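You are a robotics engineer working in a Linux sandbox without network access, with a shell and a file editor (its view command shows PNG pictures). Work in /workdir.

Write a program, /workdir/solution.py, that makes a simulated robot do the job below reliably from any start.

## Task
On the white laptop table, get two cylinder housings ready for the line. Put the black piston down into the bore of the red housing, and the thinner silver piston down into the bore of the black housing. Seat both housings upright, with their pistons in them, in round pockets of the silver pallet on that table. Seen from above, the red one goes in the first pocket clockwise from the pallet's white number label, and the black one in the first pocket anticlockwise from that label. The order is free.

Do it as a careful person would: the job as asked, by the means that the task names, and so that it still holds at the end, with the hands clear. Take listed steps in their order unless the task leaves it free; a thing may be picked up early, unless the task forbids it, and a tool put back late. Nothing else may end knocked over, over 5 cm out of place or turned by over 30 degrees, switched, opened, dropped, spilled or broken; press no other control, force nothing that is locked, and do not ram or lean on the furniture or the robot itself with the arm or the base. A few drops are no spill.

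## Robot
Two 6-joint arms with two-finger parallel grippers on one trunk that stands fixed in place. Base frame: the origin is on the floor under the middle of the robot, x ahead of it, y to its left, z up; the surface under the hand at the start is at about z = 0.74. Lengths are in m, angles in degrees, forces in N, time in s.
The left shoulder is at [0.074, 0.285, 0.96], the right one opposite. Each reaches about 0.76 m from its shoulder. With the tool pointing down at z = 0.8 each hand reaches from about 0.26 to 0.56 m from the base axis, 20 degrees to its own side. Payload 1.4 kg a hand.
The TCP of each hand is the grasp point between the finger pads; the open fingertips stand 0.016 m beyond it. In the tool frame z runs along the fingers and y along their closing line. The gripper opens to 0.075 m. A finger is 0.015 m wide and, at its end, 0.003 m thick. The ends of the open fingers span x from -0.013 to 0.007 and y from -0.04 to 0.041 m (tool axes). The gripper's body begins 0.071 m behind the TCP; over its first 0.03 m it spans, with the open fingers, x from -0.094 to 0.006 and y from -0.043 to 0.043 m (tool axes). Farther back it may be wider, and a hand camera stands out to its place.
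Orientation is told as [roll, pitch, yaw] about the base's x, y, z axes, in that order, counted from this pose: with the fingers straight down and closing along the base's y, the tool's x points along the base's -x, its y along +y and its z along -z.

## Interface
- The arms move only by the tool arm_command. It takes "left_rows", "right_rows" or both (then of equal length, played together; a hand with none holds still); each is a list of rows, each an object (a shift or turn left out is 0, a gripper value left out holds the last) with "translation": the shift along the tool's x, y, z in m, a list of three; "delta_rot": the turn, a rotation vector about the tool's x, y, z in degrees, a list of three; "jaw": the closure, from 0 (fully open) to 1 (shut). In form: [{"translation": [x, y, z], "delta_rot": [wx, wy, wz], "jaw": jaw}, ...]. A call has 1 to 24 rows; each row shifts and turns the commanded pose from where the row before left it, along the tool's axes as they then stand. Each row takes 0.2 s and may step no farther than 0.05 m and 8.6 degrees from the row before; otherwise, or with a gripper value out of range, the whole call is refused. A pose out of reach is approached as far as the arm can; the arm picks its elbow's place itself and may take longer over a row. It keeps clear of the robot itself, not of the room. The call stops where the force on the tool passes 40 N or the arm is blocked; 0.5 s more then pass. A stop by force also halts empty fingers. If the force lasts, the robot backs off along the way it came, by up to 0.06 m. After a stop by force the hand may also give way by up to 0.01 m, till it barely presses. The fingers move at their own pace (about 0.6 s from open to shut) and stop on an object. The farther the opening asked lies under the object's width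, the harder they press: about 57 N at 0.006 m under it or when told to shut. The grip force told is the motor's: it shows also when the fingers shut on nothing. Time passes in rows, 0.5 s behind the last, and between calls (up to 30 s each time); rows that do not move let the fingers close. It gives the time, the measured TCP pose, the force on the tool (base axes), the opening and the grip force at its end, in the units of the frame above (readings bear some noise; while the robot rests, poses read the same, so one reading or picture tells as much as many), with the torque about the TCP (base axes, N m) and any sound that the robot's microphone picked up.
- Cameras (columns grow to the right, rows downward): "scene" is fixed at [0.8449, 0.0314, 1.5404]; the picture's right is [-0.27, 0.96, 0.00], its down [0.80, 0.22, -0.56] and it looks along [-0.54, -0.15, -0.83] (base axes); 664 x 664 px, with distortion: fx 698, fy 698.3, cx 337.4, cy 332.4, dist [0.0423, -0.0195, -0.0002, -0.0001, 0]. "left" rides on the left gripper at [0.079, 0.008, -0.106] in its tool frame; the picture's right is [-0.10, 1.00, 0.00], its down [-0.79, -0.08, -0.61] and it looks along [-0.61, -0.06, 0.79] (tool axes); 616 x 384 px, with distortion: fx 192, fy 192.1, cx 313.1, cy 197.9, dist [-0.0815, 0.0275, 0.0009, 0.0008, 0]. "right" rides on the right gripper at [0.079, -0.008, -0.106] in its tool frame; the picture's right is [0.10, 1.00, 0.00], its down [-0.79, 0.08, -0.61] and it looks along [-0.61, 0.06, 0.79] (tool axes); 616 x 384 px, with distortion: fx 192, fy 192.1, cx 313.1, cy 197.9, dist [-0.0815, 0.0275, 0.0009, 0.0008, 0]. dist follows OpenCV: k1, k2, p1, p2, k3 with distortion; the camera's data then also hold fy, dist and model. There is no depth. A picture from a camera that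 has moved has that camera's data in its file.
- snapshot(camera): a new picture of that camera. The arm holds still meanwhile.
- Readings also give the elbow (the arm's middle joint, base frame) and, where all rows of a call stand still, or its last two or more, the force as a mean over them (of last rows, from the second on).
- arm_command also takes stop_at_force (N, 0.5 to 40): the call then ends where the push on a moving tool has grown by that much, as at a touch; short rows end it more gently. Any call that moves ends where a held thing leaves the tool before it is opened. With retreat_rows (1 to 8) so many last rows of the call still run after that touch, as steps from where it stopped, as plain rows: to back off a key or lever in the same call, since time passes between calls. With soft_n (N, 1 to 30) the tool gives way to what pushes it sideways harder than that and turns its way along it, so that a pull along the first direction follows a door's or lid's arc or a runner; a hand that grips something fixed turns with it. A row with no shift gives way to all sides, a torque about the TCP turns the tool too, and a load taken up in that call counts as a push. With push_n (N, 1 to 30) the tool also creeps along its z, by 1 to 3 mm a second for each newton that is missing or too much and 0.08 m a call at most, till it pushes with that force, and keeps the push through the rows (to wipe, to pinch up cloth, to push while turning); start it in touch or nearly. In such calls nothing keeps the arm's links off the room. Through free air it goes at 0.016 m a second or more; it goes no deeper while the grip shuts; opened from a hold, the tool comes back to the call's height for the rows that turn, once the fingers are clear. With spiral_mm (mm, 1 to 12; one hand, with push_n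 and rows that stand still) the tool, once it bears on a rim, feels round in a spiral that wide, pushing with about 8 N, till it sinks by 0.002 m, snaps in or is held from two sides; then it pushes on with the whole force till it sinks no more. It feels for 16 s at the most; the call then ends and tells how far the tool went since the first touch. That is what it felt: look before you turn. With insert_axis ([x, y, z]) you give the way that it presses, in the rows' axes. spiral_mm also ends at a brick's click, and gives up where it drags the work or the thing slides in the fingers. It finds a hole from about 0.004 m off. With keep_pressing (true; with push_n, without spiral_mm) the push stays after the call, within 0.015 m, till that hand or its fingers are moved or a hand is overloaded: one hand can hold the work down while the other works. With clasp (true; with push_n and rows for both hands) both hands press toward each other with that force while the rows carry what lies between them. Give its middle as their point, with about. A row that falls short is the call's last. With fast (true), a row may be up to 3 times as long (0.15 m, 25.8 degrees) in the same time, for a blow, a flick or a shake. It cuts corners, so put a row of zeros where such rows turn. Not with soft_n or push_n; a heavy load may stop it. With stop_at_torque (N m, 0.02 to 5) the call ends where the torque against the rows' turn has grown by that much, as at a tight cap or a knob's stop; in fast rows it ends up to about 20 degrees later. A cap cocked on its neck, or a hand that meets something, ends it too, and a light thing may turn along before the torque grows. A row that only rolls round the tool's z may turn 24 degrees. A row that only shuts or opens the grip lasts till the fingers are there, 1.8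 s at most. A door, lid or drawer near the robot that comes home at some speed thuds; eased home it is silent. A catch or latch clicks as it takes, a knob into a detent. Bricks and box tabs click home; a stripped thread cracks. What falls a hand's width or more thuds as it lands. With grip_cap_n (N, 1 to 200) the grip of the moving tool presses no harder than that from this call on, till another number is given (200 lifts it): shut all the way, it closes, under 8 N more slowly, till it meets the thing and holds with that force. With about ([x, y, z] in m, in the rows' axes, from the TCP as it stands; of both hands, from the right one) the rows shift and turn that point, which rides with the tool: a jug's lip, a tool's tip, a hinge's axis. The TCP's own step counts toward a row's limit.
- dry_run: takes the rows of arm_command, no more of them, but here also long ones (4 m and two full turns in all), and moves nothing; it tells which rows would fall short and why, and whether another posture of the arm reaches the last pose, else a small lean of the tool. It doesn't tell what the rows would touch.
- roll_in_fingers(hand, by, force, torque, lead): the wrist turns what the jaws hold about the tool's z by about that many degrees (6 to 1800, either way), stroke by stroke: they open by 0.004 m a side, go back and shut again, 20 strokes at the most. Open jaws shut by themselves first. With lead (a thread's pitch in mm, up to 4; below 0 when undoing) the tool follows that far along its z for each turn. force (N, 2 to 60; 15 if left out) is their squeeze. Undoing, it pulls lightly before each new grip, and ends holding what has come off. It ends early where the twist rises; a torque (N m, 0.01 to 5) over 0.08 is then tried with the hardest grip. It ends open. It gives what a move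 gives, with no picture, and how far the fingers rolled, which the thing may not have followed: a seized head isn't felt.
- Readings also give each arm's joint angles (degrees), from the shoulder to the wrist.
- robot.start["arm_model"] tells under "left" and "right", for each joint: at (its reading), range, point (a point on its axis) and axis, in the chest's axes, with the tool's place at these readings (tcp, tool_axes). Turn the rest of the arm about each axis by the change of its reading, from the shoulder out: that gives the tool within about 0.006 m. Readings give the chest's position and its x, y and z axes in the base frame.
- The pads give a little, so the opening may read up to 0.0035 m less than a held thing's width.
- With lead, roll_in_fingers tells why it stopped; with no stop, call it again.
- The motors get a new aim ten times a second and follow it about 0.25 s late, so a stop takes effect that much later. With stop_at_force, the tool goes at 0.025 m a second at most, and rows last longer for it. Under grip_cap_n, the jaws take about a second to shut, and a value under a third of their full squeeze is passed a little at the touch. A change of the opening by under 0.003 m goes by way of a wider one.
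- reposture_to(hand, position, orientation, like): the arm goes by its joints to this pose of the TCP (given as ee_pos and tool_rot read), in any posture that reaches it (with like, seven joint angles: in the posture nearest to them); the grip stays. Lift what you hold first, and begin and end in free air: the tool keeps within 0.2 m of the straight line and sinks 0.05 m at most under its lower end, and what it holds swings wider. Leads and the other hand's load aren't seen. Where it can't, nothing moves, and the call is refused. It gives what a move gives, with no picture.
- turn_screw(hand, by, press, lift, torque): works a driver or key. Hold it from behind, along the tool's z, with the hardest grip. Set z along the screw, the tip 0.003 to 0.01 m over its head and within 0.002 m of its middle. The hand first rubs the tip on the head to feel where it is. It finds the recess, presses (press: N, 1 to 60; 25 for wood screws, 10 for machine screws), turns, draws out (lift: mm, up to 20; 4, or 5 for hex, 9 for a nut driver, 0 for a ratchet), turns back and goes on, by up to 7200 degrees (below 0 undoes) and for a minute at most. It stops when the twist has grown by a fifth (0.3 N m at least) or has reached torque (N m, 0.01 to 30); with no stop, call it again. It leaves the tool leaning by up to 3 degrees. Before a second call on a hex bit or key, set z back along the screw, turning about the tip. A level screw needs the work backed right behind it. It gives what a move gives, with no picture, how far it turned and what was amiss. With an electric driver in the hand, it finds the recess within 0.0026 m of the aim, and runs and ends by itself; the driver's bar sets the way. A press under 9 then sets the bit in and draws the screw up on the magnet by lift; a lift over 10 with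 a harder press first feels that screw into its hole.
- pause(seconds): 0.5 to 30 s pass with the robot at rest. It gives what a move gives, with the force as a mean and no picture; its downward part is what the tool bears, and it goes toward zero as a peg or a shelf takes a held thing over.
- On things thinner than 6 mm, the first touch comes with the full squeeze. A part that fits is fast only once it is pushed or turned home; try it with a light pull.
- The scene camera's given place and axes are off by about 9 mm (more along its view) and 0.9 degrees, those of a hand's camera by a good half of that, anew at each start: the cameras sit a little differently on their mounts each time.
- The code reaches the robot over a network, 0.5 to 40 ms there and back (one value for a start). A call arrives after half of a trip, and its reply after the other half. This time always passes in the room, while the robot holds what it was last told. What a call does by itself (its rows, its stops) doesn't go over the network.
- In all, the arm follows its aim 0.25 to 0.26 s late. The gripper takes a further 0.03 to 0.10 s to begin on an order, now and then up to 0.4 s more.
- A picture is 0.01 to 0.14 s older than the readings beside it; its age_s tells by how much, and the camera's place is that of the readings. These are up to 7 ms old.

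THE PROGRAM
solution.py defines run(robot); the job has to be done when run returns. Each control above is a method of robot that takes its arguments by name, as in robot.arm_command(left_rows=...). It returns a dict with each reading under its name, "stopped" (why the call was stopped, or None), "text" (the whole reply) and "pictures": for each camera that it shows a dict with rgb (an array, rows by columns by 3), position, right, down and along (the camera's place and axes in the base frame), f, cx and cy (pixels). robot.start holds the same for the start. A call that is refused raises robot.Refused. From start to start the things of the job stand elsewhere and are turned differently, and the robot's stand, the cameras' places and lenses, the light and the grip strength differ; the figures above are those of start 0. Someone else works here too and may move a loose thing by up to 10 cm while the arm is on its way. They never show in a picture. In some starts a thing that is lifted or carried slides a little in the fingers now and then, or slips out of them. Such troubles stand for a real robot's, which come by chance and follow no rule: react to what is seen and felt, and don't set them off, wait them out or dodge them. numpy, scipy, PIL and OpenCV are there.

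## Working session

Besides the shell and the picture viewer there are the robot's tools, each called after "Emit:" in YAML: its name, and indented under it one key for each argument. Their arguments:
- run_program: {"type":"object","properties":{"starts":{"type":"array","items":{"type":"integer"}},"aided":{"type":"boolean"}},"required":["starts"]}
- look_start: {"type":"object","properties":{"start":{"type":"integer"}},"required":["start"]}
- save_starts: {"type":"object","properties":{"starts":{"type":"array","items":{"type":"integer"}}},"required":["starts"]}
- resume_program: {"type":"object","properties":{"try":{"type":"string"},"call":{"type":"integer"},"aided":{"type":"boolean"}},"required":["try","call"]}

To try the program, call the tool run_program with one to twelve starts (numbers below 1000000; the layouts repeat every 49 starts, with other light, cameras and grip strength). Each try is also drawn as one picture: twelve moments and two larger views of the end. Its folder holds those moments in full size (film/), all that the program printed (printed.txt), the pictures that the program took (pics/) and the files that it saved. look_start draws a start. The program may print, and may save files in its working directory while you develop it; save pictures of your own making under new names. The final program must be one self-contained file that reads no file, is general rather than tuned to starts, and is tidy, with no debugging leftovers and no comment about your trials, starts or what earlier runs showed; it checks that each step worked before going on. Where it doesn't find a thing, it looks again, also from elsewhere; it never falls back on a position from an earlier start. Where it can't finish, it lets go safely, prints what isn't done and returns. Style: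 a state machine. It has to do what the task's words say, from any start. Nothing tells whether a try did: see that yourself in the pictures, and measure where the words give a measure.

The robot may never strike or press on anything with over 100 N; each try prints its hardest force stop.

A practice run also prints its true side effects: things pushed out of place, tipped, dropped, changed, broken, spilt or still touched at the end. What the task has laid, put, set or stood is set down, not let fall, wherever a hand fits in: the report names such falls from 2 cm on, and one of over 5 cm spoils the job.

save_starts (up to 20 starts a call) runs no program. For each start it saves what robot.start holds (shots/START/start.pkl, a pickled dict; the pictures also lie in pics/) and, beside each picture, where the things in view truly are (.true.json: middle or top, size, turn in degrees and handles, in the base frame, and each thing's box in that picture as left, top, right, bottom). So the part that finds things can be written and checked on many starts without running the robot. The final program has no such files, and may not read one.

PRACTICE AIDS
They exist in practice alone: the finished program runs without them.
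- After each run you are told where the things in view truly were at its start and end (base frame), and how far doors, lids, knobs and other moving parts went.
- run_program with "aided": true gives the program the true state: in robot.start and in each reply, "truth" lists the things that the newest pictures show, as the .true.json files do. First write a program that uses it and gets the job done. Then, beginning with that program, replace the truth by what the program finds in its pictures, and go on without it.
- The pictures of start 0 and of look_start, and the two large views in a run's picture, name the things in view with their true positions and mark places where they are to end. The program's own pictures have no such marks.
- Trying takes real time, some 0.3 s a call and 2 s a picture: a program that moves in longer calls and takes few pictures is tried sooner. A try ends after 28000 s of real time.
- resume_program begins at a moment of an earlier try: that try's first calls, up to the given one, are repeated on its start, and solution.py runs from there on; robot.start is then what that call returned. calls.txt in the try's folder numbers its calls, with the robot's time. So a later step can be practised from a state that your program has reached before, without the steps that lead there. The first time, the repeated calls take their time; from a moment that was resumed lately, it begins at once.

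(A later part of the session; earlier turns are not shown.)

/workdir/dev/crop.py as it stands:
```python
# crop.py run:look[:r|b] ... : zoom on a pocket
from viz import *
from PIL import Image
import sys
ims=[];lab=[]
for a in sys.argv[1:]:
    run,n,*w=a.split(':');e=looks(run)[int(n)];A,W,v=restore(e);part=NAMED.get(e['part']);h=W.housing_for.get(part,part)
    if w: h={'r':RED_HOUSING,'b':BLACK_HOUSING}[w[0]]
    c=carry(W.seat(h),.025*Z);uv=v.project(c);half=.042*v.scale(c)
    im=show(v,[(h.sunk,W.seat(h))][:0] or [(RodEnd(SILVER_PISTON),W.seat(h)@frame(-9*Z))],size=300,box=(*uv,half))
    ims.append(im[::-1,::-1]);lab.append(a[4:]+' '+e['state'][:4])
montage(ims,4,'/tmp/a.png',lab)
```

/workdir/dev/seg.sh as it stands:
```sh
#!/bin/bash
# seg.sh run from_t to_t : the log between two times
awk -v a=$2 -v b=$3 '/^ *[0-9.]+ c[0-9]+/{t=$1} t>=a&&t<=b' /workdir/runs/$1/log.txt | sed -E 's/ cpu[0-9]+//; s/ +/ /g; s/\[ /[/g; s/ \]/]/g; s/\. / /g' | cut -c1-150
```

```bash
cd /workdir/dev; python crop.py 020_start11:{42,43,44,81:r}; cp /tmp/a.png /tmp/b.png; ./seg.sh 020_start11 112 212 | grep -v -E "^ fit|correct|search|look" | head -70
```

```text
 112.3 c52 grip black housing r w57.8 q[29 59 65 40 21 50.]
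 grasp error (tool) [-0.6 0.2 -0.6]
 115.4 c55 lift black housing r w39.2 q[29 59 65 40 21 50.]
 hold [6.7 0 24.7] lean 25.2 change [0 0 0.] 0.0 KEPT 
 117.6 c58 carry black housing r w38.4 q[29 55 60 50 21 50.]
 122.2 c59 align black housing r w38.4 q[46 52 62 50 1 0.]
 hold [6.7 0 24.7] lean 25.2 change [0 0 0.] 0.0 KEPT est [-3.7 -5.7 44.7] t8 TRUE [-10 -7 27.] t7
 pallet True moved [3.2 -0.5 0.5]
 hold [6.7 0 24.7] lean 25.2 change [0 0 0.] 0.0 KEPT est [-2.5 -0.9 30.5] t7 TRUE [-4 -2 16.] t7
 pallet True moved [0.6 -0.6 -0.3]
 before nudge [-3.4 1.3 18.]
 finger height 8.3
 136.3 c71 land black housing r w38.4 q[46 53 63 46 1 -0.]
 slide cost 0.7 tilt 8 off [-0.8 0.4 19.3] droop [0.1 0 0.3 -0.7 0 -0.1]
 pressed to [0.5 1.7 13.9] [0.8, 0.1, 6.8]
 pressed to [0.5 2.6 13.7] [-0.1, -1.2, 6.9]
 pressed to [0.6 3.2 13.8] [4.4, 5.4, 9.7]
 141.3 c75 align black housing r w38.9 q[46 52 63 46 1 -0.]
 hold [16 0 34.8] lean 32.5 change [9.3 0 10.2] 7.4 est [-5.6 -4.6 33.] t15 TRUE [-4 -3 30.] t2
 pallet True moved [0.7 -0.5 0.1]
 143.8 c78 carry black housing r w38.9 q[45 52 59 52 1 -1.]
 145.1 c79 align black housing r w38.6 q[45 45 73 38 1 -0.]
 hold [12.1 0.5 39.1] lean 17.6 change [-3.9 0.5 4.3] -14.9 est [-4.7 -2.8 41.6] t7 TRUE [-4 -2 42.] t5
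 pallet True moved [0.6 -0.6 -0.3]
 147.5 c82 carry black housing r w38.6 q[45 43 73 39 1 -0.]
 148.5 c83 align black housing r w38.6 q[45 44 72 37 1 -0.]
 hold [12 0.6 39.4] lean 17.8 change [-0.1 0.1 0.2] 0.2 est [3.8 5.5 47.4] t8 TRUE [5 5 49.] t7
 pallet True moved [-0.3 0.4 -0.2]
 hold [11.9 0.5 39.5] lean 17.6 change [-0.1 -0.1 0.1] -0.1 est [2.2 3.8 25.7] t8 TRUE [3 3 26.] t6
 pallet True moved [-0.5 0.5 0.1]
 before nudge [5.9 0.4 13.3]
 finger height 24.5
 160.9 c92 land black housing r w38.6 q[45 46 74 35 1 -0.]
 slide cost 1.6 tilt -8 off [4.4 0.3 13.8] droop [0.1 -0.2 0.4 -0 0 -0.1]
 pressed to [5.6 1.3 3.5] [1.9, 1.3, 3.5]
 162.6 c93 slide black housing r w38.6 q[46 47 76 32 1 -0.]
 pressed to [0.3 2.3 2.] [5.3, 3.5, 0.8]
 pressed to [-0.2 2.9 2.4] [4.5, 4.4, -1.4]
 pressed to [-1.7 2.9 2.8] [4.6, 4.8, 0.3]
 pressed to [-9.1 2.9 3.1] [-6.4, -7.0, 1.0]
 170.3 c98 align black housing r w38.7 q[46 50 62 51 1 -0.]
 hold [12 0.3 39.4] lean 18.2 change [0.1 -0.3 -0.] 0.6 est [3.4 4.7 46.3] t8 TRUE [4 6 47.] t5
 pallet True moved [-0.9 -2.3 -0.2]
 hold [12.1 0.2 39.4] lean 18.3 change [0 -0 -0.1] 0.1 est [1.9 5.1 28.1] t8 TRUE [2 4 29.] t6
 pallet True moved [-0.9 0.3 0.]
 before nudge [7 1.3 15.8]
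 finger height 24.4
 179.3 c105 land black housing r w38.7 q[46 45 77 33 2 -0.]
 slide cost 1.6 tilt -8 off [5.3 -0.2 14.4] droop [0.1 -0.4 0.6 -0.5 0 -0.1]
 pressed to [7.7 1.1 2.9] [-1.7, -1.6, 2.2]
 181.1 c106 slide black housing r w38.7 q[46 45 79 29 2 0.]
 pressed to [0.6 1.7 2.1] [5.7, 5.1, -0.5]
 pressed to [-0.3 2.1 2.4] [3.0, 3.6, -1.1]
 pressed to [-1.7 2 3.5] [5.4, 6.2, -2.0]
 pressed to [-5.3 2.3 3.1] [-5.6, -5.8, 1.2]
 188.9 c111 align black housing r w38.9 q[46 49 65 47 1 -0.]
 hold [12.2 0.2 39.3] lean 17.9 change [0.1 -0.1 -0.1] -0.4 est [1.9 3.9 44.1] t8 TRUE [2 4 44.] t6
 pallet True moved [0.6 -0.7 -0.1]
 hold [12.1 0.2 39.3] lean 17.8 change [-0.1 -0 -0.] -0.1 est [1.8 4.9 26.4] t8 TRUE [3 4 28.] t6
 pallet True moved [-0.6 0.2 0.]
 before nudge [6.8 1.7 14.7]
 finger height 24.3
 198.9 c118 land black housing r w38.9 q[46 45 77 33 2 -0.]
 slide cost 1.6 tilt -8 off [5.7 -0.4 13.8] droop [0.1 -0.6 0.6 -0.7 0 -0.1]
 pressed to [7.5 0.6 3.7] [1.4, 2.6, 4.4]
 200.7 c119 slide black housing r w38.9 q[46 46 77 31 2 -0.]
 pressed to [0.9 1.1 2.9] [4.2, 5.0, 1.1]
 pressed to [-0.5 1 3.] [7.2, 7.5, -1.9]
 pressed to [-1.8 1.9 3.9] [4.6, 5.4, -0.8]
 pressed to [-6.4 2.7 3.6] [-5.7, -6.6, 0.3]
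```

View /tmp/b.png

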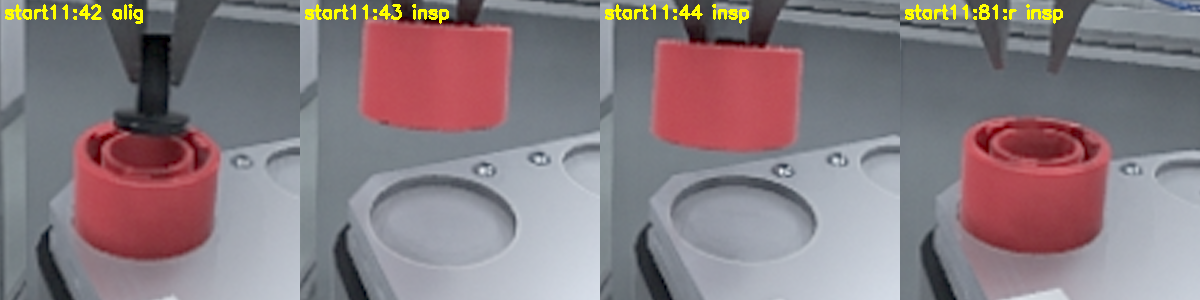

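```bash
cd /workdir/dev; wc -l src/*.py; cat src/70_job.py
```

```text
   113 src/00_head.py
    77 src/10_kinematics.py
   179 src/20_edges.py
   266 src/30_shapes.py
   207 src/40_arm.py
   165 src/50_find.py
   117 src/55_world.py
   332 src/60_plan.py
   150 src/65_watch.py
   471 src/70_job.py
  2077 total
# ---------------------------------------------------------------- the job

JOB = (RED_HOUSING, BLACK_HOUSING, BLACK_PISTON, SILVER_PISTON)
PARKED = np.array([30, -25, 95, 70, 0, 0]) * DEG
CALIBRATION_LOOKS = ((0.27, 0, 0), (0.21, 25, 30), (0.17, 5, -20), (0.24, 35, -30), (0.2, -10, 40), (0.3, 15, 0))   # distance, lean, roll
LOOKOUTS = np.array([[110, 80], [-20, -70], [300, 40], [120, 300], [310, 260], [260, -200], [-120, 330]]) * MM      # in the cell's frame
SEEK = {FAR: 25 * MM, NEAR: 8 * MM, AT_PART: 4 * MM}                 # how far around a part is sought from each stop
HOVER = np.array([0, 20 * MM, 0])
# Where a part's foot is when it has landed well (least and most ahead, most above), and how high at most when it is in.
LANDED = {"housing": (-16 * MM, 0, 6.5 * MM), "piston": (-11 * MM, -1 * MM, 2.5 * MM)}
DOWN = {"housing": 1.7 * MM, "piston": -4 * MM}
AT_FAR_WALL = 2 * MM
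INSPECTIONS = ((20, 0), (40, 0), (20, 45), (20, -45))                # lean, and bearing aside
IN_PLANE = (SWING, WRIST_YAW, ROLL)                                  # the joints that rest during a slide
VISITS_A_PART = {"search": 24, "examine": 6, "grip": 8, "recover": 8, None: 16}
MOST_STATES = 600


class Job:
    """The state machine: each state is a method that returns the next state, or None at the end."""

    def __init__(self, robot):
        self.robot, self.world = robot, World()
        self.arms = [Arm(robot, side) for side in ("right", "left")]
        self.scene_pose = None
        self.part = self.grasp = self.hold = self.step = None
        self.visits, self.outlooks = Counter(), Counter()
        self.examined, self.confirmed, self.given_up = {}, set(), set()
        self.way_out = []
        self.margin = 20 * MM

    def run(self):
        state = self.survey
        for _ in range(MOST_STATES):
            name = state.__name__
            self.visits[name, self.part] += 1
            if self.visits[name, self.part] > VISITS_A_PART.get(name, VISITS_A_PART[None]) and self.part not in self.given_up:
                state = self.give_up
            try:
                state = state()
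            except (Interrupted, np.linalg.LinAlgError) as reason:
                print(f"{name}: {reason}")
                state = self.recover
            if state is None:
                break
        self.finish()

    # ------------------------------------------------------------ means that the states share

    @property
    def planner(self):
        return Planner(self.arm, self.world)

    @property
    def observer(self):
        return Observer(self.arm, self.world)

    @property
    def load(self):
        return np.zeros((0, 4)) if self.hold is None else load_spheres(self.part, self.hold)

    @property
    def held(self):
        return [] if self.hold is None else [(self.part, self.arm.tool @ self.hold)]

    @property
    def detour(self):
        """What it costs to set the part down for a new grip; more with each time."""
        return DETOUR_COST * (1 + self.visits["put_aside", self.part])

    def has_part(self):
        return -4.5 * MM < self.arm.width - self.part.grip_width < 3 * MM

    @property
    def well_known(self):
        """Whether this arm has examined the part where it now stands."""
        return self.examined.get(self.part) is self.arm

    def go(self, goal):
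        """Travel to a posture round all that is in the way; if the arm is stopped, the way out leads a little back."""
        arm = self.arm
        postures = self.planner.way(goal, self.margin if arm.calibrated else 45 * MM, self.load)
        if postures is None:
            raise Interrupted("no clear way")
        try:
            arm.travel(postures, 0.6)
        except Interrupted:
            reached = length(postures - arm.joints).argmin()
            self.way_out = [tool_pose(arm.base, posture) for posture in postures[:reached][::-1][:2]]
            raise

    def go_to_see(self, place, distance, lean, roll=0.0, side=0.0):
        """Take the hand's camera to where it sees a place; whether there is such a posture."""
        margin = self.margin if self.arm.calibrated else 45 * MM
        posture = self.planner.viewpoint(place, distance, lean, roll, side, margin, self.load)
        if posture is not None:
            self.go(posture)
        return posture is not None

    def withdraw(self):
        """Take the hand back out the way it came in."""
        while self.way_out:
            self.arm.move(self.way_out.pop(0), 0.4)

    def back_off(self):
        """Withdraw the hand, and move it a little up, or up and in toward the shoulder, if it is more at ease there."""
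        arm = self.arm
        self.withdraw()
        inward, up = np.array([(0, 0), (0, 20), (12, 20), (25, 20), (25, 0)]).T * MM
        tools = shifted(arm.tool, np.outer(up, Z) - np.outer(inward, heading(arm.joints[SWING])))
        costs = self.planner.strain(solve_joints(arm.base, tools), arm.width, (self.margin,) * 2, load=self.load)
        arm.move(tools[np.argmin(costs + 40 * inward)], in_air=False)
        arm.anchor()

    def park(self):
        self.go(parked(self.arm) + self.arm.offsets[:6])

    def scene_view(self):
        picture = self.robot.snapshot(camera="scene")["pictures"]["scene"]
        return View(picture, camera_pose(picture) if self.scene_pose is None else self.scene_pose)

    def next_outlook(self, thing, place):
        """One more view in which to seek a thing, each time from somewhere else.

        With it come the middle and half the size of the square to search, and the least merit of a find.
        """
        rounds, number = divmod(self.outlooks[thing], 3 + len(LOOKOUTS))
        self.outlooks[thing] += 1
        if number == 2 or (number < 2 and place is None):
            self.park()
            return self.scene_view(), carry(self.world.cell, Cell.work_middle), 0.45, POSSIBLE
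        if number > 2:
            place = carry(self.world.cell, [*LOOKOUTS[number - 3], 0.01])
        if number > 0:
            self.go_to_see(place, 0.22, (10 + 15 * rounds) * DEG)
        return self.arm.look().without(self.held), place, 0.14, LIKELY if rounds else SURE

    def slide_tool(self, step):
        """The tool's pose for a step of the slide, but not so deep that the fingertips enter the hole."""
        ahead, up, share = step
        deepest = max(finger_height(self.hold) - 3 * MM, 6.5 * MM)
        return self.step.tool(self.hold, self.planner.entry(self.part), (ahead, max(up, -deepest), share))

    def press(self, steps, pace):
        """Play steps of the slide; how far ahead of and above its hole the part's foot then is."""
        self.arm.travel([self.arm.posture(self.slide_tool(step)) for step in steps], pace, IN_PLANE, in_air=False)
        return self.step.progress((self.arm.tool @ self.hold)[:3, 3], self.planner.entry(self.part))

    def leave(self, state):
        """Lift the held part well clear of its hole before going on to a state."""
        above = (self.arm.tool @ self.hold)[2, 3] - self.planner.entry(self.part)[2]
        self.arm.rise(max(30 * MM - above, 5 * MM))
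        return state

    def let_go(self, pose, opening):
        """Open the fingers, note where the part is left and lift the hand off it."""
        self.arm.set_opening(opening)
        self.world.parts[self.part], self.hold = pose, None
        self.confirmed.clear()
        self.arm.rise(35 * MM)

    # ------------------------------------------------------------ the states

    def survey(self):
        """Draw both arms back, then find the furniture, the pallet and the parts in the scene camera's picture."""
        for arm in self.arms:
            arm.travel([parked(arm)], 0.8, in_air=False)
            arm.anchor()
        view = self.scene_view()
        fit = search_cell(view)
        if fit.support < 0.28:
            return self.survey
        middle = fit.pose @ frame(Cell.work_middle)
        self.world.cell = levelled(middle, TABLE_Z) @ frame(-Cell.work_middle)
        self.scene_pose = view.pose = levelled(middle, TABLE_Z) @ inverse(middle) @ view.pose
        centre = carry(self.world.cell, Cell.work_middle)
        fit = search_pallet(view, centre, 0.4)
        if fit.support > PALLET_SUPPORT:
            self.world.move_pallet(fit.pose)
        for part in PARTS:
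            discover(view, self.world, part, centre, 0.4, POSSIBLE)
        return self.choose

    def choose(self):
        """Take up the next part that can be taken: the housings first, the farther pocket before the nearer."""
        world = self.world
        if world.pallet is None:
            return self.find_pallet
        waiting = [part for part in JOB if part not in world.placed | self.given_up
                   and (part.kind == "housing" or world.housing_for[part] in world.placed)]
        waiting.sort(key=lambda part: (part.kind, -length(world.seat(part)[:2, 3] - self.arm.base[:2])))
        unchecked = [part for part in JOB[::-1] if part in world.placed - self.confirmed - self.given_up
                     and world.housing_for.get(part, part) in world.placed]
        if not waiting:
            self.part = unchecked[0] if unchecked else None
            return self.inspect if unchecked else None
        for part in waiting:
            self.part = part
            state = self.plan_grasp() if part in world.parts else self.search
            if state:
                break
        return (state or self.search) if self.arm.calibrated else self.calibrate

    def plan_grasp(self):
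        """Plan the grasp, with the other arm if that does much better; the state that follows, if there is one."""
        other, = (arm for arm in self.arms if arm is not self.arm)
        self.grasp = self.planner.grasp(self.part, self.detour, bent_too=self.well_known)
        if self.grasp.cost > 4:
            grasp = Planner(other, self.world).grasp(self.part, self.detour, bent_too=self.grasp.cost == np.inf and self.well_known)
            if grasp.cost + 2 < self.grasp.cost:
                self.park()
                self.arm, self.grasp = other, grasp
        if self.grasp.cost > HARD_GRASP and not self.well_known:
            return self.examine
        return self.approach if np.isfinite(self.grasp.cost) else None

    def calibrate(self):
        """Learn how the camera sits on the hand from the fingers, and the joints' offsets from views of the pallet."""
        arm, pallet, mounted, looks = self.arm, self.world.pallet, False, 0
        arm.set_opening(FULL_OPEN)
        for distance, lean, roll in CALIBRATION_LOOKS:
            if not self.go_to_see(pallet[:3, 3], distance, lean * DEG, roll * DEG):
                continue
            view = arm.look()
            mounted = mounted or arm.find_mount(view)
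            fit = search_pallet(view.without(self.world.on_pallet().items()), pallet[:3, 3], 0.06)
            if mounted and fit.support > PALLET_SUPPORT:
                arm.correct(view, fit, pallet, WHOLE_POSE, PALLET_NOISE)
                looks += 1
            if looks == 3:
                arm.keep_calibration()
                return self.choose
        self.outlooks[Pallet] = 2
        return self.find_pallet

    def find_pallet(self):
        """Look once more for the pallet, which is not where it was thought to be."""
        pallet = self.world.pallet
        self.outlooks[Pallet] = max(self.outlooks[Pallet], 1)
        view, centre, half, _ = self.next_outlook(Pallet, None if pallet is None else pallet[:3, 3])
        fit = search_pallet(view, centre, half)
        if fit.support < PALLET_SUPPORT:
            return self.find_pallet
        self.world.move_pallet(fit.pose)
        return self.choose if self.hold is None else self.carry

    def search(self):
        """Look once more for a part that is not where it was thought to be."""
        self.examined.pop(self.part, None)
        pose = self.world.parts.get(self.part)
        view, centre, half, least = self.next_outlook(self.part, None if pose is None else self.part.middle(pose))
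        return self.choose if discover(view, self.world, self.part, centre, half, least) else self.search

    def missed(self):
        """Note that the part is not where it was thought to be, and draw back to search for it."""
        self.world.false_finds[self.part].append(self.part.middle(self.world.parts[self.part]))
        self.withdraw()
        return self.search

    def examine(self):
        """Look at a part that is hard to take, and at what stands round it; at a lying one, along its axis."""
        part, pose = self.part, self.world.parts[self.part]
        middle, lying = part.middle(pose), abs(pose[2, 2]) < 0.7
        along = (bearing(pose[:3, 2]) - bearing(middle - self.arm.base) + 90 * DEG) % np.pi - 90 * DEG
        self.go_to_see(middle, 0.18, (35 if lying else 10) * DEG, side=lying * along)
        view = self.arm.look()
        if not self.observer.part(view, part, SEEK[FAR], anew=True):
            return self.missed()
        self.observer.neighbours(view, part)
        self.observer.laptop(view)
        self.examined[part] = self.arm
        return self.choose

    def approach(self):
        """Bring the open fingers round the part, looking at it again from each stop."""
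        arm, part, parts = self.arm, self.part, self.world.parts
        planned = parts[part]
        self.go(arm.posture(self.grasp.tool(part, planned, FAR)))
        arm.set_opening(OPENING[part.kind])
        for stop, half in SEEK.items():
            if stop != FAR:
                self.way_out = [self.grasp.tool(part, parts[part], earlier) for earlier in reversed(range(stop))]
                arm.move(self.grasp.tool(part, parts[part], stop))
            view = arm.look()
            seen = self.observer.part(view, part, half, stop == FAR, PLACE if self.well_known else HEIGHT)
            if seen is False:
                return self.missed()
            if stop == FAR:
                if seen is None and self.visits["examine", part] < 3:
                    self.world.failed_grips[part].append(self.grasp.axes)
                    return self.examine
                self.observer.neighbours(view, part)
                if not self.planner.still_suits(self.grasp, part, planned):
                    self.examined.pop(part, None)
                    return self.choose
                arm.home_in(self.grasp.tool(part, parts[part], FAR), (4 if self.well_known else 8) * MM)
        arm.home_in(self.grasp.tool(part, parts[part]), 2.5 * MM)
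        return self.grip

    def grip(self):
        """Close the fingers; their opening tells whether they have the part."""
        arm, part = self.arm, self.part
        self.examined.pop(part, None)
        arm.set_opening(0)
        if not self.has_part():
            self.world.failed_grips[part].append(self.grasp.axes)
            arm.set_opening(OPENING[part.kind])
            self.withdraw()
            return self.examine
        self.hold = squared_up(part, inverse(arm.tool) @ self.world.parts.pop(part))
        self.outlooks[part] = 0
        return self.lift

    def lift(self):
        self.withdraw()
        self.hold = self.observer.hold(self.arm.look(), self.part, self.hold)
        return self.carry

    def carry(self):
        """Take the part to just over its place, if it can be slid in as it is held."""
        if not self.has_part():
            return self.recover
        self.step = self.planner.onward(self.part, self.hold, self.detour)
        if not isinstance(self.step, Slide):
            return self.put_aside
        self.go(self.arm.posture(self.slide_tool(SLIDES[self.part.kind][0] + HOVER)))
        return self.align

    def align(self):
        """Come down to the start of the slide, looking at the held part and at its hole in the same pictures."""
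        arm, part, first = self.arm, self.part, SLIDES[self.part.kind][0]
        for step in (first + HOVER, first):
            before = self.slide_tool(step)
            arm.home_in(before, 4 * MM)
            if not self.has_part():
                return self.recover
            view = arm.look()
            self.hold = self.observer.hold(view, part, self.hold)
            if not self.observer.pallet(view, self.held):
                return self.leave(self.find_pallet)
            if part.kind == "piston" and not self.observer.housing(view, self.world.housing_for[part], self.held):
                self.world.placed.discard(self.world.housing_for[part])
                return self.leave(self.put_aside)
            change = twist_between(before, self.slide_tool(step))
            if length(change[:3]) > 10 * MM or length(change[3:]) > 7 * DEG:
                return self.leave(self.carry)
        arm.home_in(self.slide_tool(first), 3 * MM)
        arm.nudge(self.hold[:3, 3], self.planner.entry(part), heading(self.step.plane + 90 * DEG))
        return self.land

    def land(self):
        """Lower the tilted part till it bears on the near rim of its hole."""
        least, most, highest = LANDED[self.part.kind]
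        for deeper in (0, 3 * MM, 6 * MM):
            ahead, above = self.press([SLIDES[self.part.kind][1] - [0, deeper, 0]], 0.1)
            if above < highest:
                return self.slide if least < ahead < most or above < highest - 3.5 * MM else self.leave(self.align)
        return self.leave(self.align)

    def slide(self):
        """Slide the part into its hole and set it straight; let go if it has sunk as far as it should."""
        part = self.part
        *_, middle, far_wall, home = SLIDES[part.kind]
        for farther in np.outer([0, 4 * MM, 8 * MM], X):
            ahead, above = self.press([far_wall + farther] if farther.any() else [middle, far_wall], 0.06)
            if ahead > AT_FAR_WALL or above < DOWN["piston"]:
                break
        _, above = self.press([home + farther], 0.2)
        if not self.has_part():
            return self.recover
        if above > DOWN[part.kind] and (part.kind == "piston" or self.visits["slide", part] % 3):
            return self.leave(self.align)
        self.let_go(self.world.seat(part), RELEASE[part.kind])
        return self.inspect

    def inspect(self):
        """Look at the part's pocket: the housing must be down in it, and the piston down in the housing."""
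        world, part = self.world, self.part
        housing = world.housing_for.get(part, part)
        world.placed.add(part)
        seating, piston_down = 0, part == housing
        for lean, side in INSPECTIONS:
            self.go_to_see(carry(world.seat(housing), 0.5 * housing.height * Z), 0.15, lean * DEG, side=side * DEG)
            view = self.arm.look()
            if not self.observer.pallet(view):
                return self.find_pallet
            score, elsewhere = self.observer.seating(view, housing)
            seating += score
            facing = right_way_up(view, housing, world.seat(housing), Z)
            if part == housing and score > 0 and facing[2, 2] < 0:
                seating, elsewhere = -1, facing
            if seating > 0.25 and self.observer.housing(view, housing):
                piston_down = piston_down or self.observer.piston_seated(view, part)
                if piston_down:
                    self.confirmed |= {part, housing}
                    return self.choose
            if seating < -0.7:
                break
        astray = part if seating > 0.25 else housing
        print(f"the {astray} is not seated")
        world.placed.discard(astray)
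        if astray != part:
            world.parts.pop(part, None)
        if astray == housing and elsewhere is not None:
            world.parts[housing] = elsewhere
            return self.choose
        self.part = astray
        return self.search

    def put_aside(self):
        """Set the held part down on the table, where it can be gripped anew."""
        arm, part = self.arm, self.part
        down = self.planner.set_down(part, self.hold)
        if down is None:
            raise Interrupted("no room on the table")
        tool = down.pose @ inverse(self.hold)
        self.go(arm.posture(shifted(tool, 40 * MM * Z)))
        arm.move(shifted(tool, 20 * MM * Z))
        arm.move(shifted(tool, -5 * MM * Z), 0.12, in_air=False)
        axis = Z if tilt_of(down.pose) < 45 * DEG else down.pose[:3, 2]
        self.let_go(part.resting(part.middle(down.pose), axis, TABLE_Z), OPENING[part.kind])
        return self.choose

    def recover(self):
        """After a move that ended early: see whether the part is still held, draw back and keep farther off things."""
        arm, part = self.arm, self.part
        if self.world.cell is None:
            return self.survey
        with contextlib.suppress(Interrupted):
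            arm.anchor()
        if self.hold is not None and not self.has_part():
            print(f"the {part} has slipped out")
            place = part.middle(arm.tool @ self.hold)
            self.world.parts[part], self.hold = part.resting(place, Z, self.world.floor_at(place) or TABLE_Z), None
            self.confirmed.clear()
            self.back_off()
            return self.search
        if self.hold is None and self.way_out and part in JOB:
            arm.set_opening(OPENING[part.kind])
        self.margin = min(self.margin + 5 * MM, 35 * MM)
        self.back_off()
        return self.choose if self.hold is None else self.carry

    def give_up(self):
        """Leave the part, on the table if it is in the hand, and go on with the others."""
        self.given_up.add(self.part)
        if self.world.pallet is None or self.part is None:
            return None
        return self.choose if self.hold is None else self.put_aside

    def finish(self):
        """Let go of what is still held, draw the arm back and say what is not done."""
        for action in [self.put_aside] * (self.hold is not None) + [self.park] * (self.world.cell is not None):
            try:
                action()
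            except Interrupted as reason:
                print(f"{action.__name__}: {reason}")
        for part in JOB:
            if part not in self.world.placed:
                print(f"Not done: the {part} is not in its place.")
        if self.world.placed.issuperset(JOB):
            print("Done: both housings are in their pockets, each with its piston.")


def parked(arm):
    return PARKED * [np.sign(arm.shoulder[1]), 1, 1, 1, 1, 1]


def run(robot):
    Job(robot).run()
```

```bash
cd /workdir/dev; cat src/65_watch.py
```

```text
# ---------------------------------------------------------------- keeping track

PALLET_SUPPORT = 0.45
PALLET_NOISE = [0.5 * MM] * 3 + [0.15 * DEG] * 3
PART_NOISE = [1 * MM] * 6
ARM_ERROR = 12 * MM                             # the most by which a thing seems to move from one posture to another
HEIGHT, PLACE, HEIGHT_AND_TILT, WHOLE_POSE = [2], [0, 1, 2], [2, 3, 4], [0, 1, 2, 3, 4, 5]
SURE, LIKELY, POSSIBLE = 0.82, 0.68, 0.55       # merits of a part's fit


def discover(view, world, part, centre, half, least):
    """Look for a part within `half` of a place, on anything that it might rest on; whether it fits with the least merit."""
    solids = world.obstacles([part])
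    taken = [(other.middle(pose), other.radius + 4 * MM) for other, pose in world.parts.items()
             if other not in world.placed | {part}]
    taken += [(place, 15 * MM) for place in world.false_finds[part] if least < SURE]

    def possible(place, floor):
        return (world.floor_at(place) == floor and all(length((place - middle)[:2]) > size for middle, size in taken)
                and screened(solids, view.eye, np.r_[place[:2], floor + part.height], 0) == 0)

    found = None
    for floor in FLOORS:
        fit = search_part(view, part, centre, half, floor, functools.partial(possible, floor=floor))
        if fit and fit.merit > least and possible(part.middle(fit.pose), floor):
            found, least = come_to_rest(part, fit.pose, fit.covariance, floor), fit.merit + 0.05
        if found is not None and least > 0.95:
            break
    if found is not None:
        world.parts[part] = found
    return found is not None


def come_to_rest(part, pose, covariance, floor):
    """A fitted pose brought onto its floor, mostly along the line of sight, where the fit is least sure."""
    pose = shifted(pose, covariance[:3, 2] / (covariance[2, 2] + PART_NOISE[2] ** 2) * (floor - part.lowest(pose)))
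    upright = abs(pose[2, 2]) > np.cos(8 * DEG)
    return part.resting(part.middle(pose), np.sign(pose[2, 2]) * Z if upright else pose[:3, 2], floor)


class Observer:
    """Brings the world and an arm's offsets up to date from that arm's pictures."""

    def __init__(self, arm, world):
        self.arm, self.world = arm, world

    def pallet(self, view, held=()):
        """Whether the pallet shows within a finger's width of where it was."""
        clear = view.without([*self.world.on_pallet().items(), *held])
        guess, _ = best_shift(clear, Pallet, self.world.pallet, grid(span(15 * MM, MM), span(15 * MM, MM), span(5 * MM, 5 * MM)))
        fit = fit_outline(clear, Pallet, guess, [5 * MM] * 3 + [1.5 * DEG] * 3, reach=3)
        if fit.support < PALLET_SUPPORT or fit.evidence < 20:
            return False
        self.world.move_pallet(self.arm.correct(view, fit, levelled(fit.pose, Pallet.top_z), HEIGHT_AND_TILT, PALLET_NOISE))
        return True

    def laptop(self, view):
        """Place the laptop anew, if enough of its corner shows."""
        clear = view.without(self.world.parts.items())
        guess, _ = best_shift(clear, Laptop, self.world.cell, grid(span(18 * MM, 1.5 * MM), span(18 * MM, 1.5 * MM), [0]))
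        fit = fit_outline(clear, Laptop, guess, [5 * MM, 5 * MM, 1.5 * MM, 0.5 * DEG, 0.5 * DEG, DEG])
        if fit.support > 0.55 and fit.evidence > 40:
            self.world.cell = levelled(fit.pose, TABLE_Z)

    def in_front_hidden(self, view, place):
        """A copy of the view without the parts that are nearer than a place."""
        distance = length(place - view.eye) - 3 * MM
        return view.without((part, pose) for part, pose in self.world.parts.items() if length(part.middle(pose) - view.eye) < distance)

    def part(self, view, part, half, anew=False, known=HEIGHT):
        """Whether a loose part shows within `half` of where it was, or None if that place is out of sight.

        `anew` also asks how it lies. In the `known` directions, a small difference is put down to the arm.
        """
        world = self.world
        on_pallet = part in world.on_pallet()
        if on_pallet:
            self.pallet(view)
        before, shape = world.parts[part], part.sunk if on_pallet else part
        middle = part.middle(before)
        floor, clear = world.floor_at(middle) or TABLE_Z, self.in_front_hidden(view, middle)
        fit = fit_part(clear, shape, [before], half, 2 * DEG if tilt_of(before) < DEG else 6 * DEG)
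        if anew and not on_pallet:
            fit = max(fit, fit_resting(clear, part, [middle], half, floor), key=lambda fit: fit.merit)
        _, pixels, _ = in_picture(clear, shape.outline(carry(inverse(before), view.eye)), before)
        in_sight = clear.shows(pixels).mean() - screened(world.obstacles(), view.eye, middle, 8 * MM) > 0.6
        if fit.merit < (POSSIBLE if in_sight else SURE):
            return False if in_sight else None
        pose = fit.pose
        if not on_pallet:
            if fit.merit > LIKELY:
                known = known if length(part.middle(pose) - middle) < ARM_ERROR else HEIGHT
                pose = self.arm.correct(view, fit, part.resting(middle, pose[:3, 2], floor), known, PART_NOISE)
            pose = come_to_rest(part, pose, fit.covariance, floor)
        world.parts[part] = right_way_up(view, part, pose, before[:3, 2]) if anew and part.kind == "housing" else pose
        return True

    def neighbours(self, view, part):
        """Place anew the loose parts near a part, which the fingers must miss."""
        world = self.world
        for other, pose in list(world.parts.items()):
            if other != part and other not in world.on_pallet() and length(pose[:3, 3] - world.parts[part][:3, 3]) < 0.12:
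                fit = fit_part(view, other, [pose], 16 * MM, 2 * DEG if tilt_of(pose) < DEG else 6 * DEG)
                if fit.merit > LIKELY:
                    world.parts[other] = come_to_rest(other, fit.pose, fit.covariance, other.lowest(pose))

    def hold(self, view, part, hold):
        """The hold as the picture shows it; the part may have sunk or turned between the pads."""
        tool, shape = self.arm.tool, part.aloft
        gripped = frame(carry(hold, part.grip_point))
        closing = tool[:3, 1]
        across = unit(np.cross(closing, part.middle(tool @ hold) - view.eye))
        shifts = grid(np.arange(11) * MM, span(2 * MM, MM)) @ [closing * closing[2] - Z, across]
        turned = [gripped @ frame(rotation=turn(angle * Y)) @ inverse(gripped) @ hold for angle in span(35 * DEG, 7 * DEG)]
        starts = sorted((best_shift(view, shape, tool @ guess, shifts) for guess in turned), key=lambda start: -start[1])
        axes, spread = np.c_[across, closing, np.cross(across, closing)], np.array([1.5 * MM, 0.5 * MM, 0.6 * MM, 0.5 * DEG, 2 * DEG, 0.5 * DEG])
        kept, *slid = (fit_outline(view, shape, pose, spread, axes, 3) for pose in [tool @ hold] + [pose for pose, _ in starts[:3]])
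        best = max(kept, *slid, key=lambda fit: 1.2 * fit.evidence + 3 if fit is kept else fit.evidence)
        if best.support < 0.3:
            return hold
        seen = inverse(tool) @ best.pose
        return hold_with(seen[:3, 3], lean_of(seen[:3, 2]))

    def housing(self, view, part, held=()):
        """Whether a housing may be in its pocket; where it shows well, it is placed anew."""
        clear, seat = view.without(held), self.world.seat(part)
        fit = fit_outline(clear, part.sunk, seat, [0.8 * MM] * 2 + [0.2 * MM] + [0.3 * DEG] * 3, reach=2.5)
        if fit.support > 0.3:
            self.world.parts[part] = fit.pose
        return fit.support > 0.3 or fit.seen < 0.3 or likeness(clear, part.sunk, seat) > 0.5

    def seating(self, view, part):
        """How much better a housing fits down in its pocket than any other way, from -1 to 1, and the best other pose."""
        seat, shape = self.world.seat(part), part.sunk
        on_rim = [part.resting(seat[:3, 3] - MM * way, unit(Z + 0.115 * way), seat[2, 3]) for way in heading(np.arange(6) * 60 * DEG)]
        spread = [0.4 * MM] * 2 + [0.2 * MM] + [0.3 * DEG] * 3
        down, *rivals = (fit_outline(view, shape, pose, spread, reach=2) for pose in [seat, *on_rim])
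        loose = fit_part(view, shape, [shifted(seat, Pallet.pocket_depth * Z), *on_rim], 12 * MM, 4 * DEG)
        if loose.merit > POSSIBLE and (length(loose.pose[:3, 3] - seat[:3, 3]) > 3.5 * MM or tilt_of(loose.pose) > 4 * DEG):
            rivals.append(loose)
        rival = max(rivals, key=lambda fit: fit.evidence)
        if max(down.support, rival.support) < 0.35:
            return (0.0 if likeness(view, shape, seat) > 0.65 else -0.5), None
        return (down.evidence - rival.evidence) / max(down.evidence, rival.evidence), rival.pose

    def piston_seated(self, view, part):
        """Whether the end of a piston's rod shows in the bore, at the height that it has when it is right down."""
        seat = self.world.seat(part)
        pose, score = best_shift(view, RodEnd(part), seat, grid(span(MM, 0.5 * MM), span(MM, 0.5 * MM), np.arange(-3, 26) * MM))
        return score > 5 and pose[2, 3] - seat[2, 3] < 5 * MM
```

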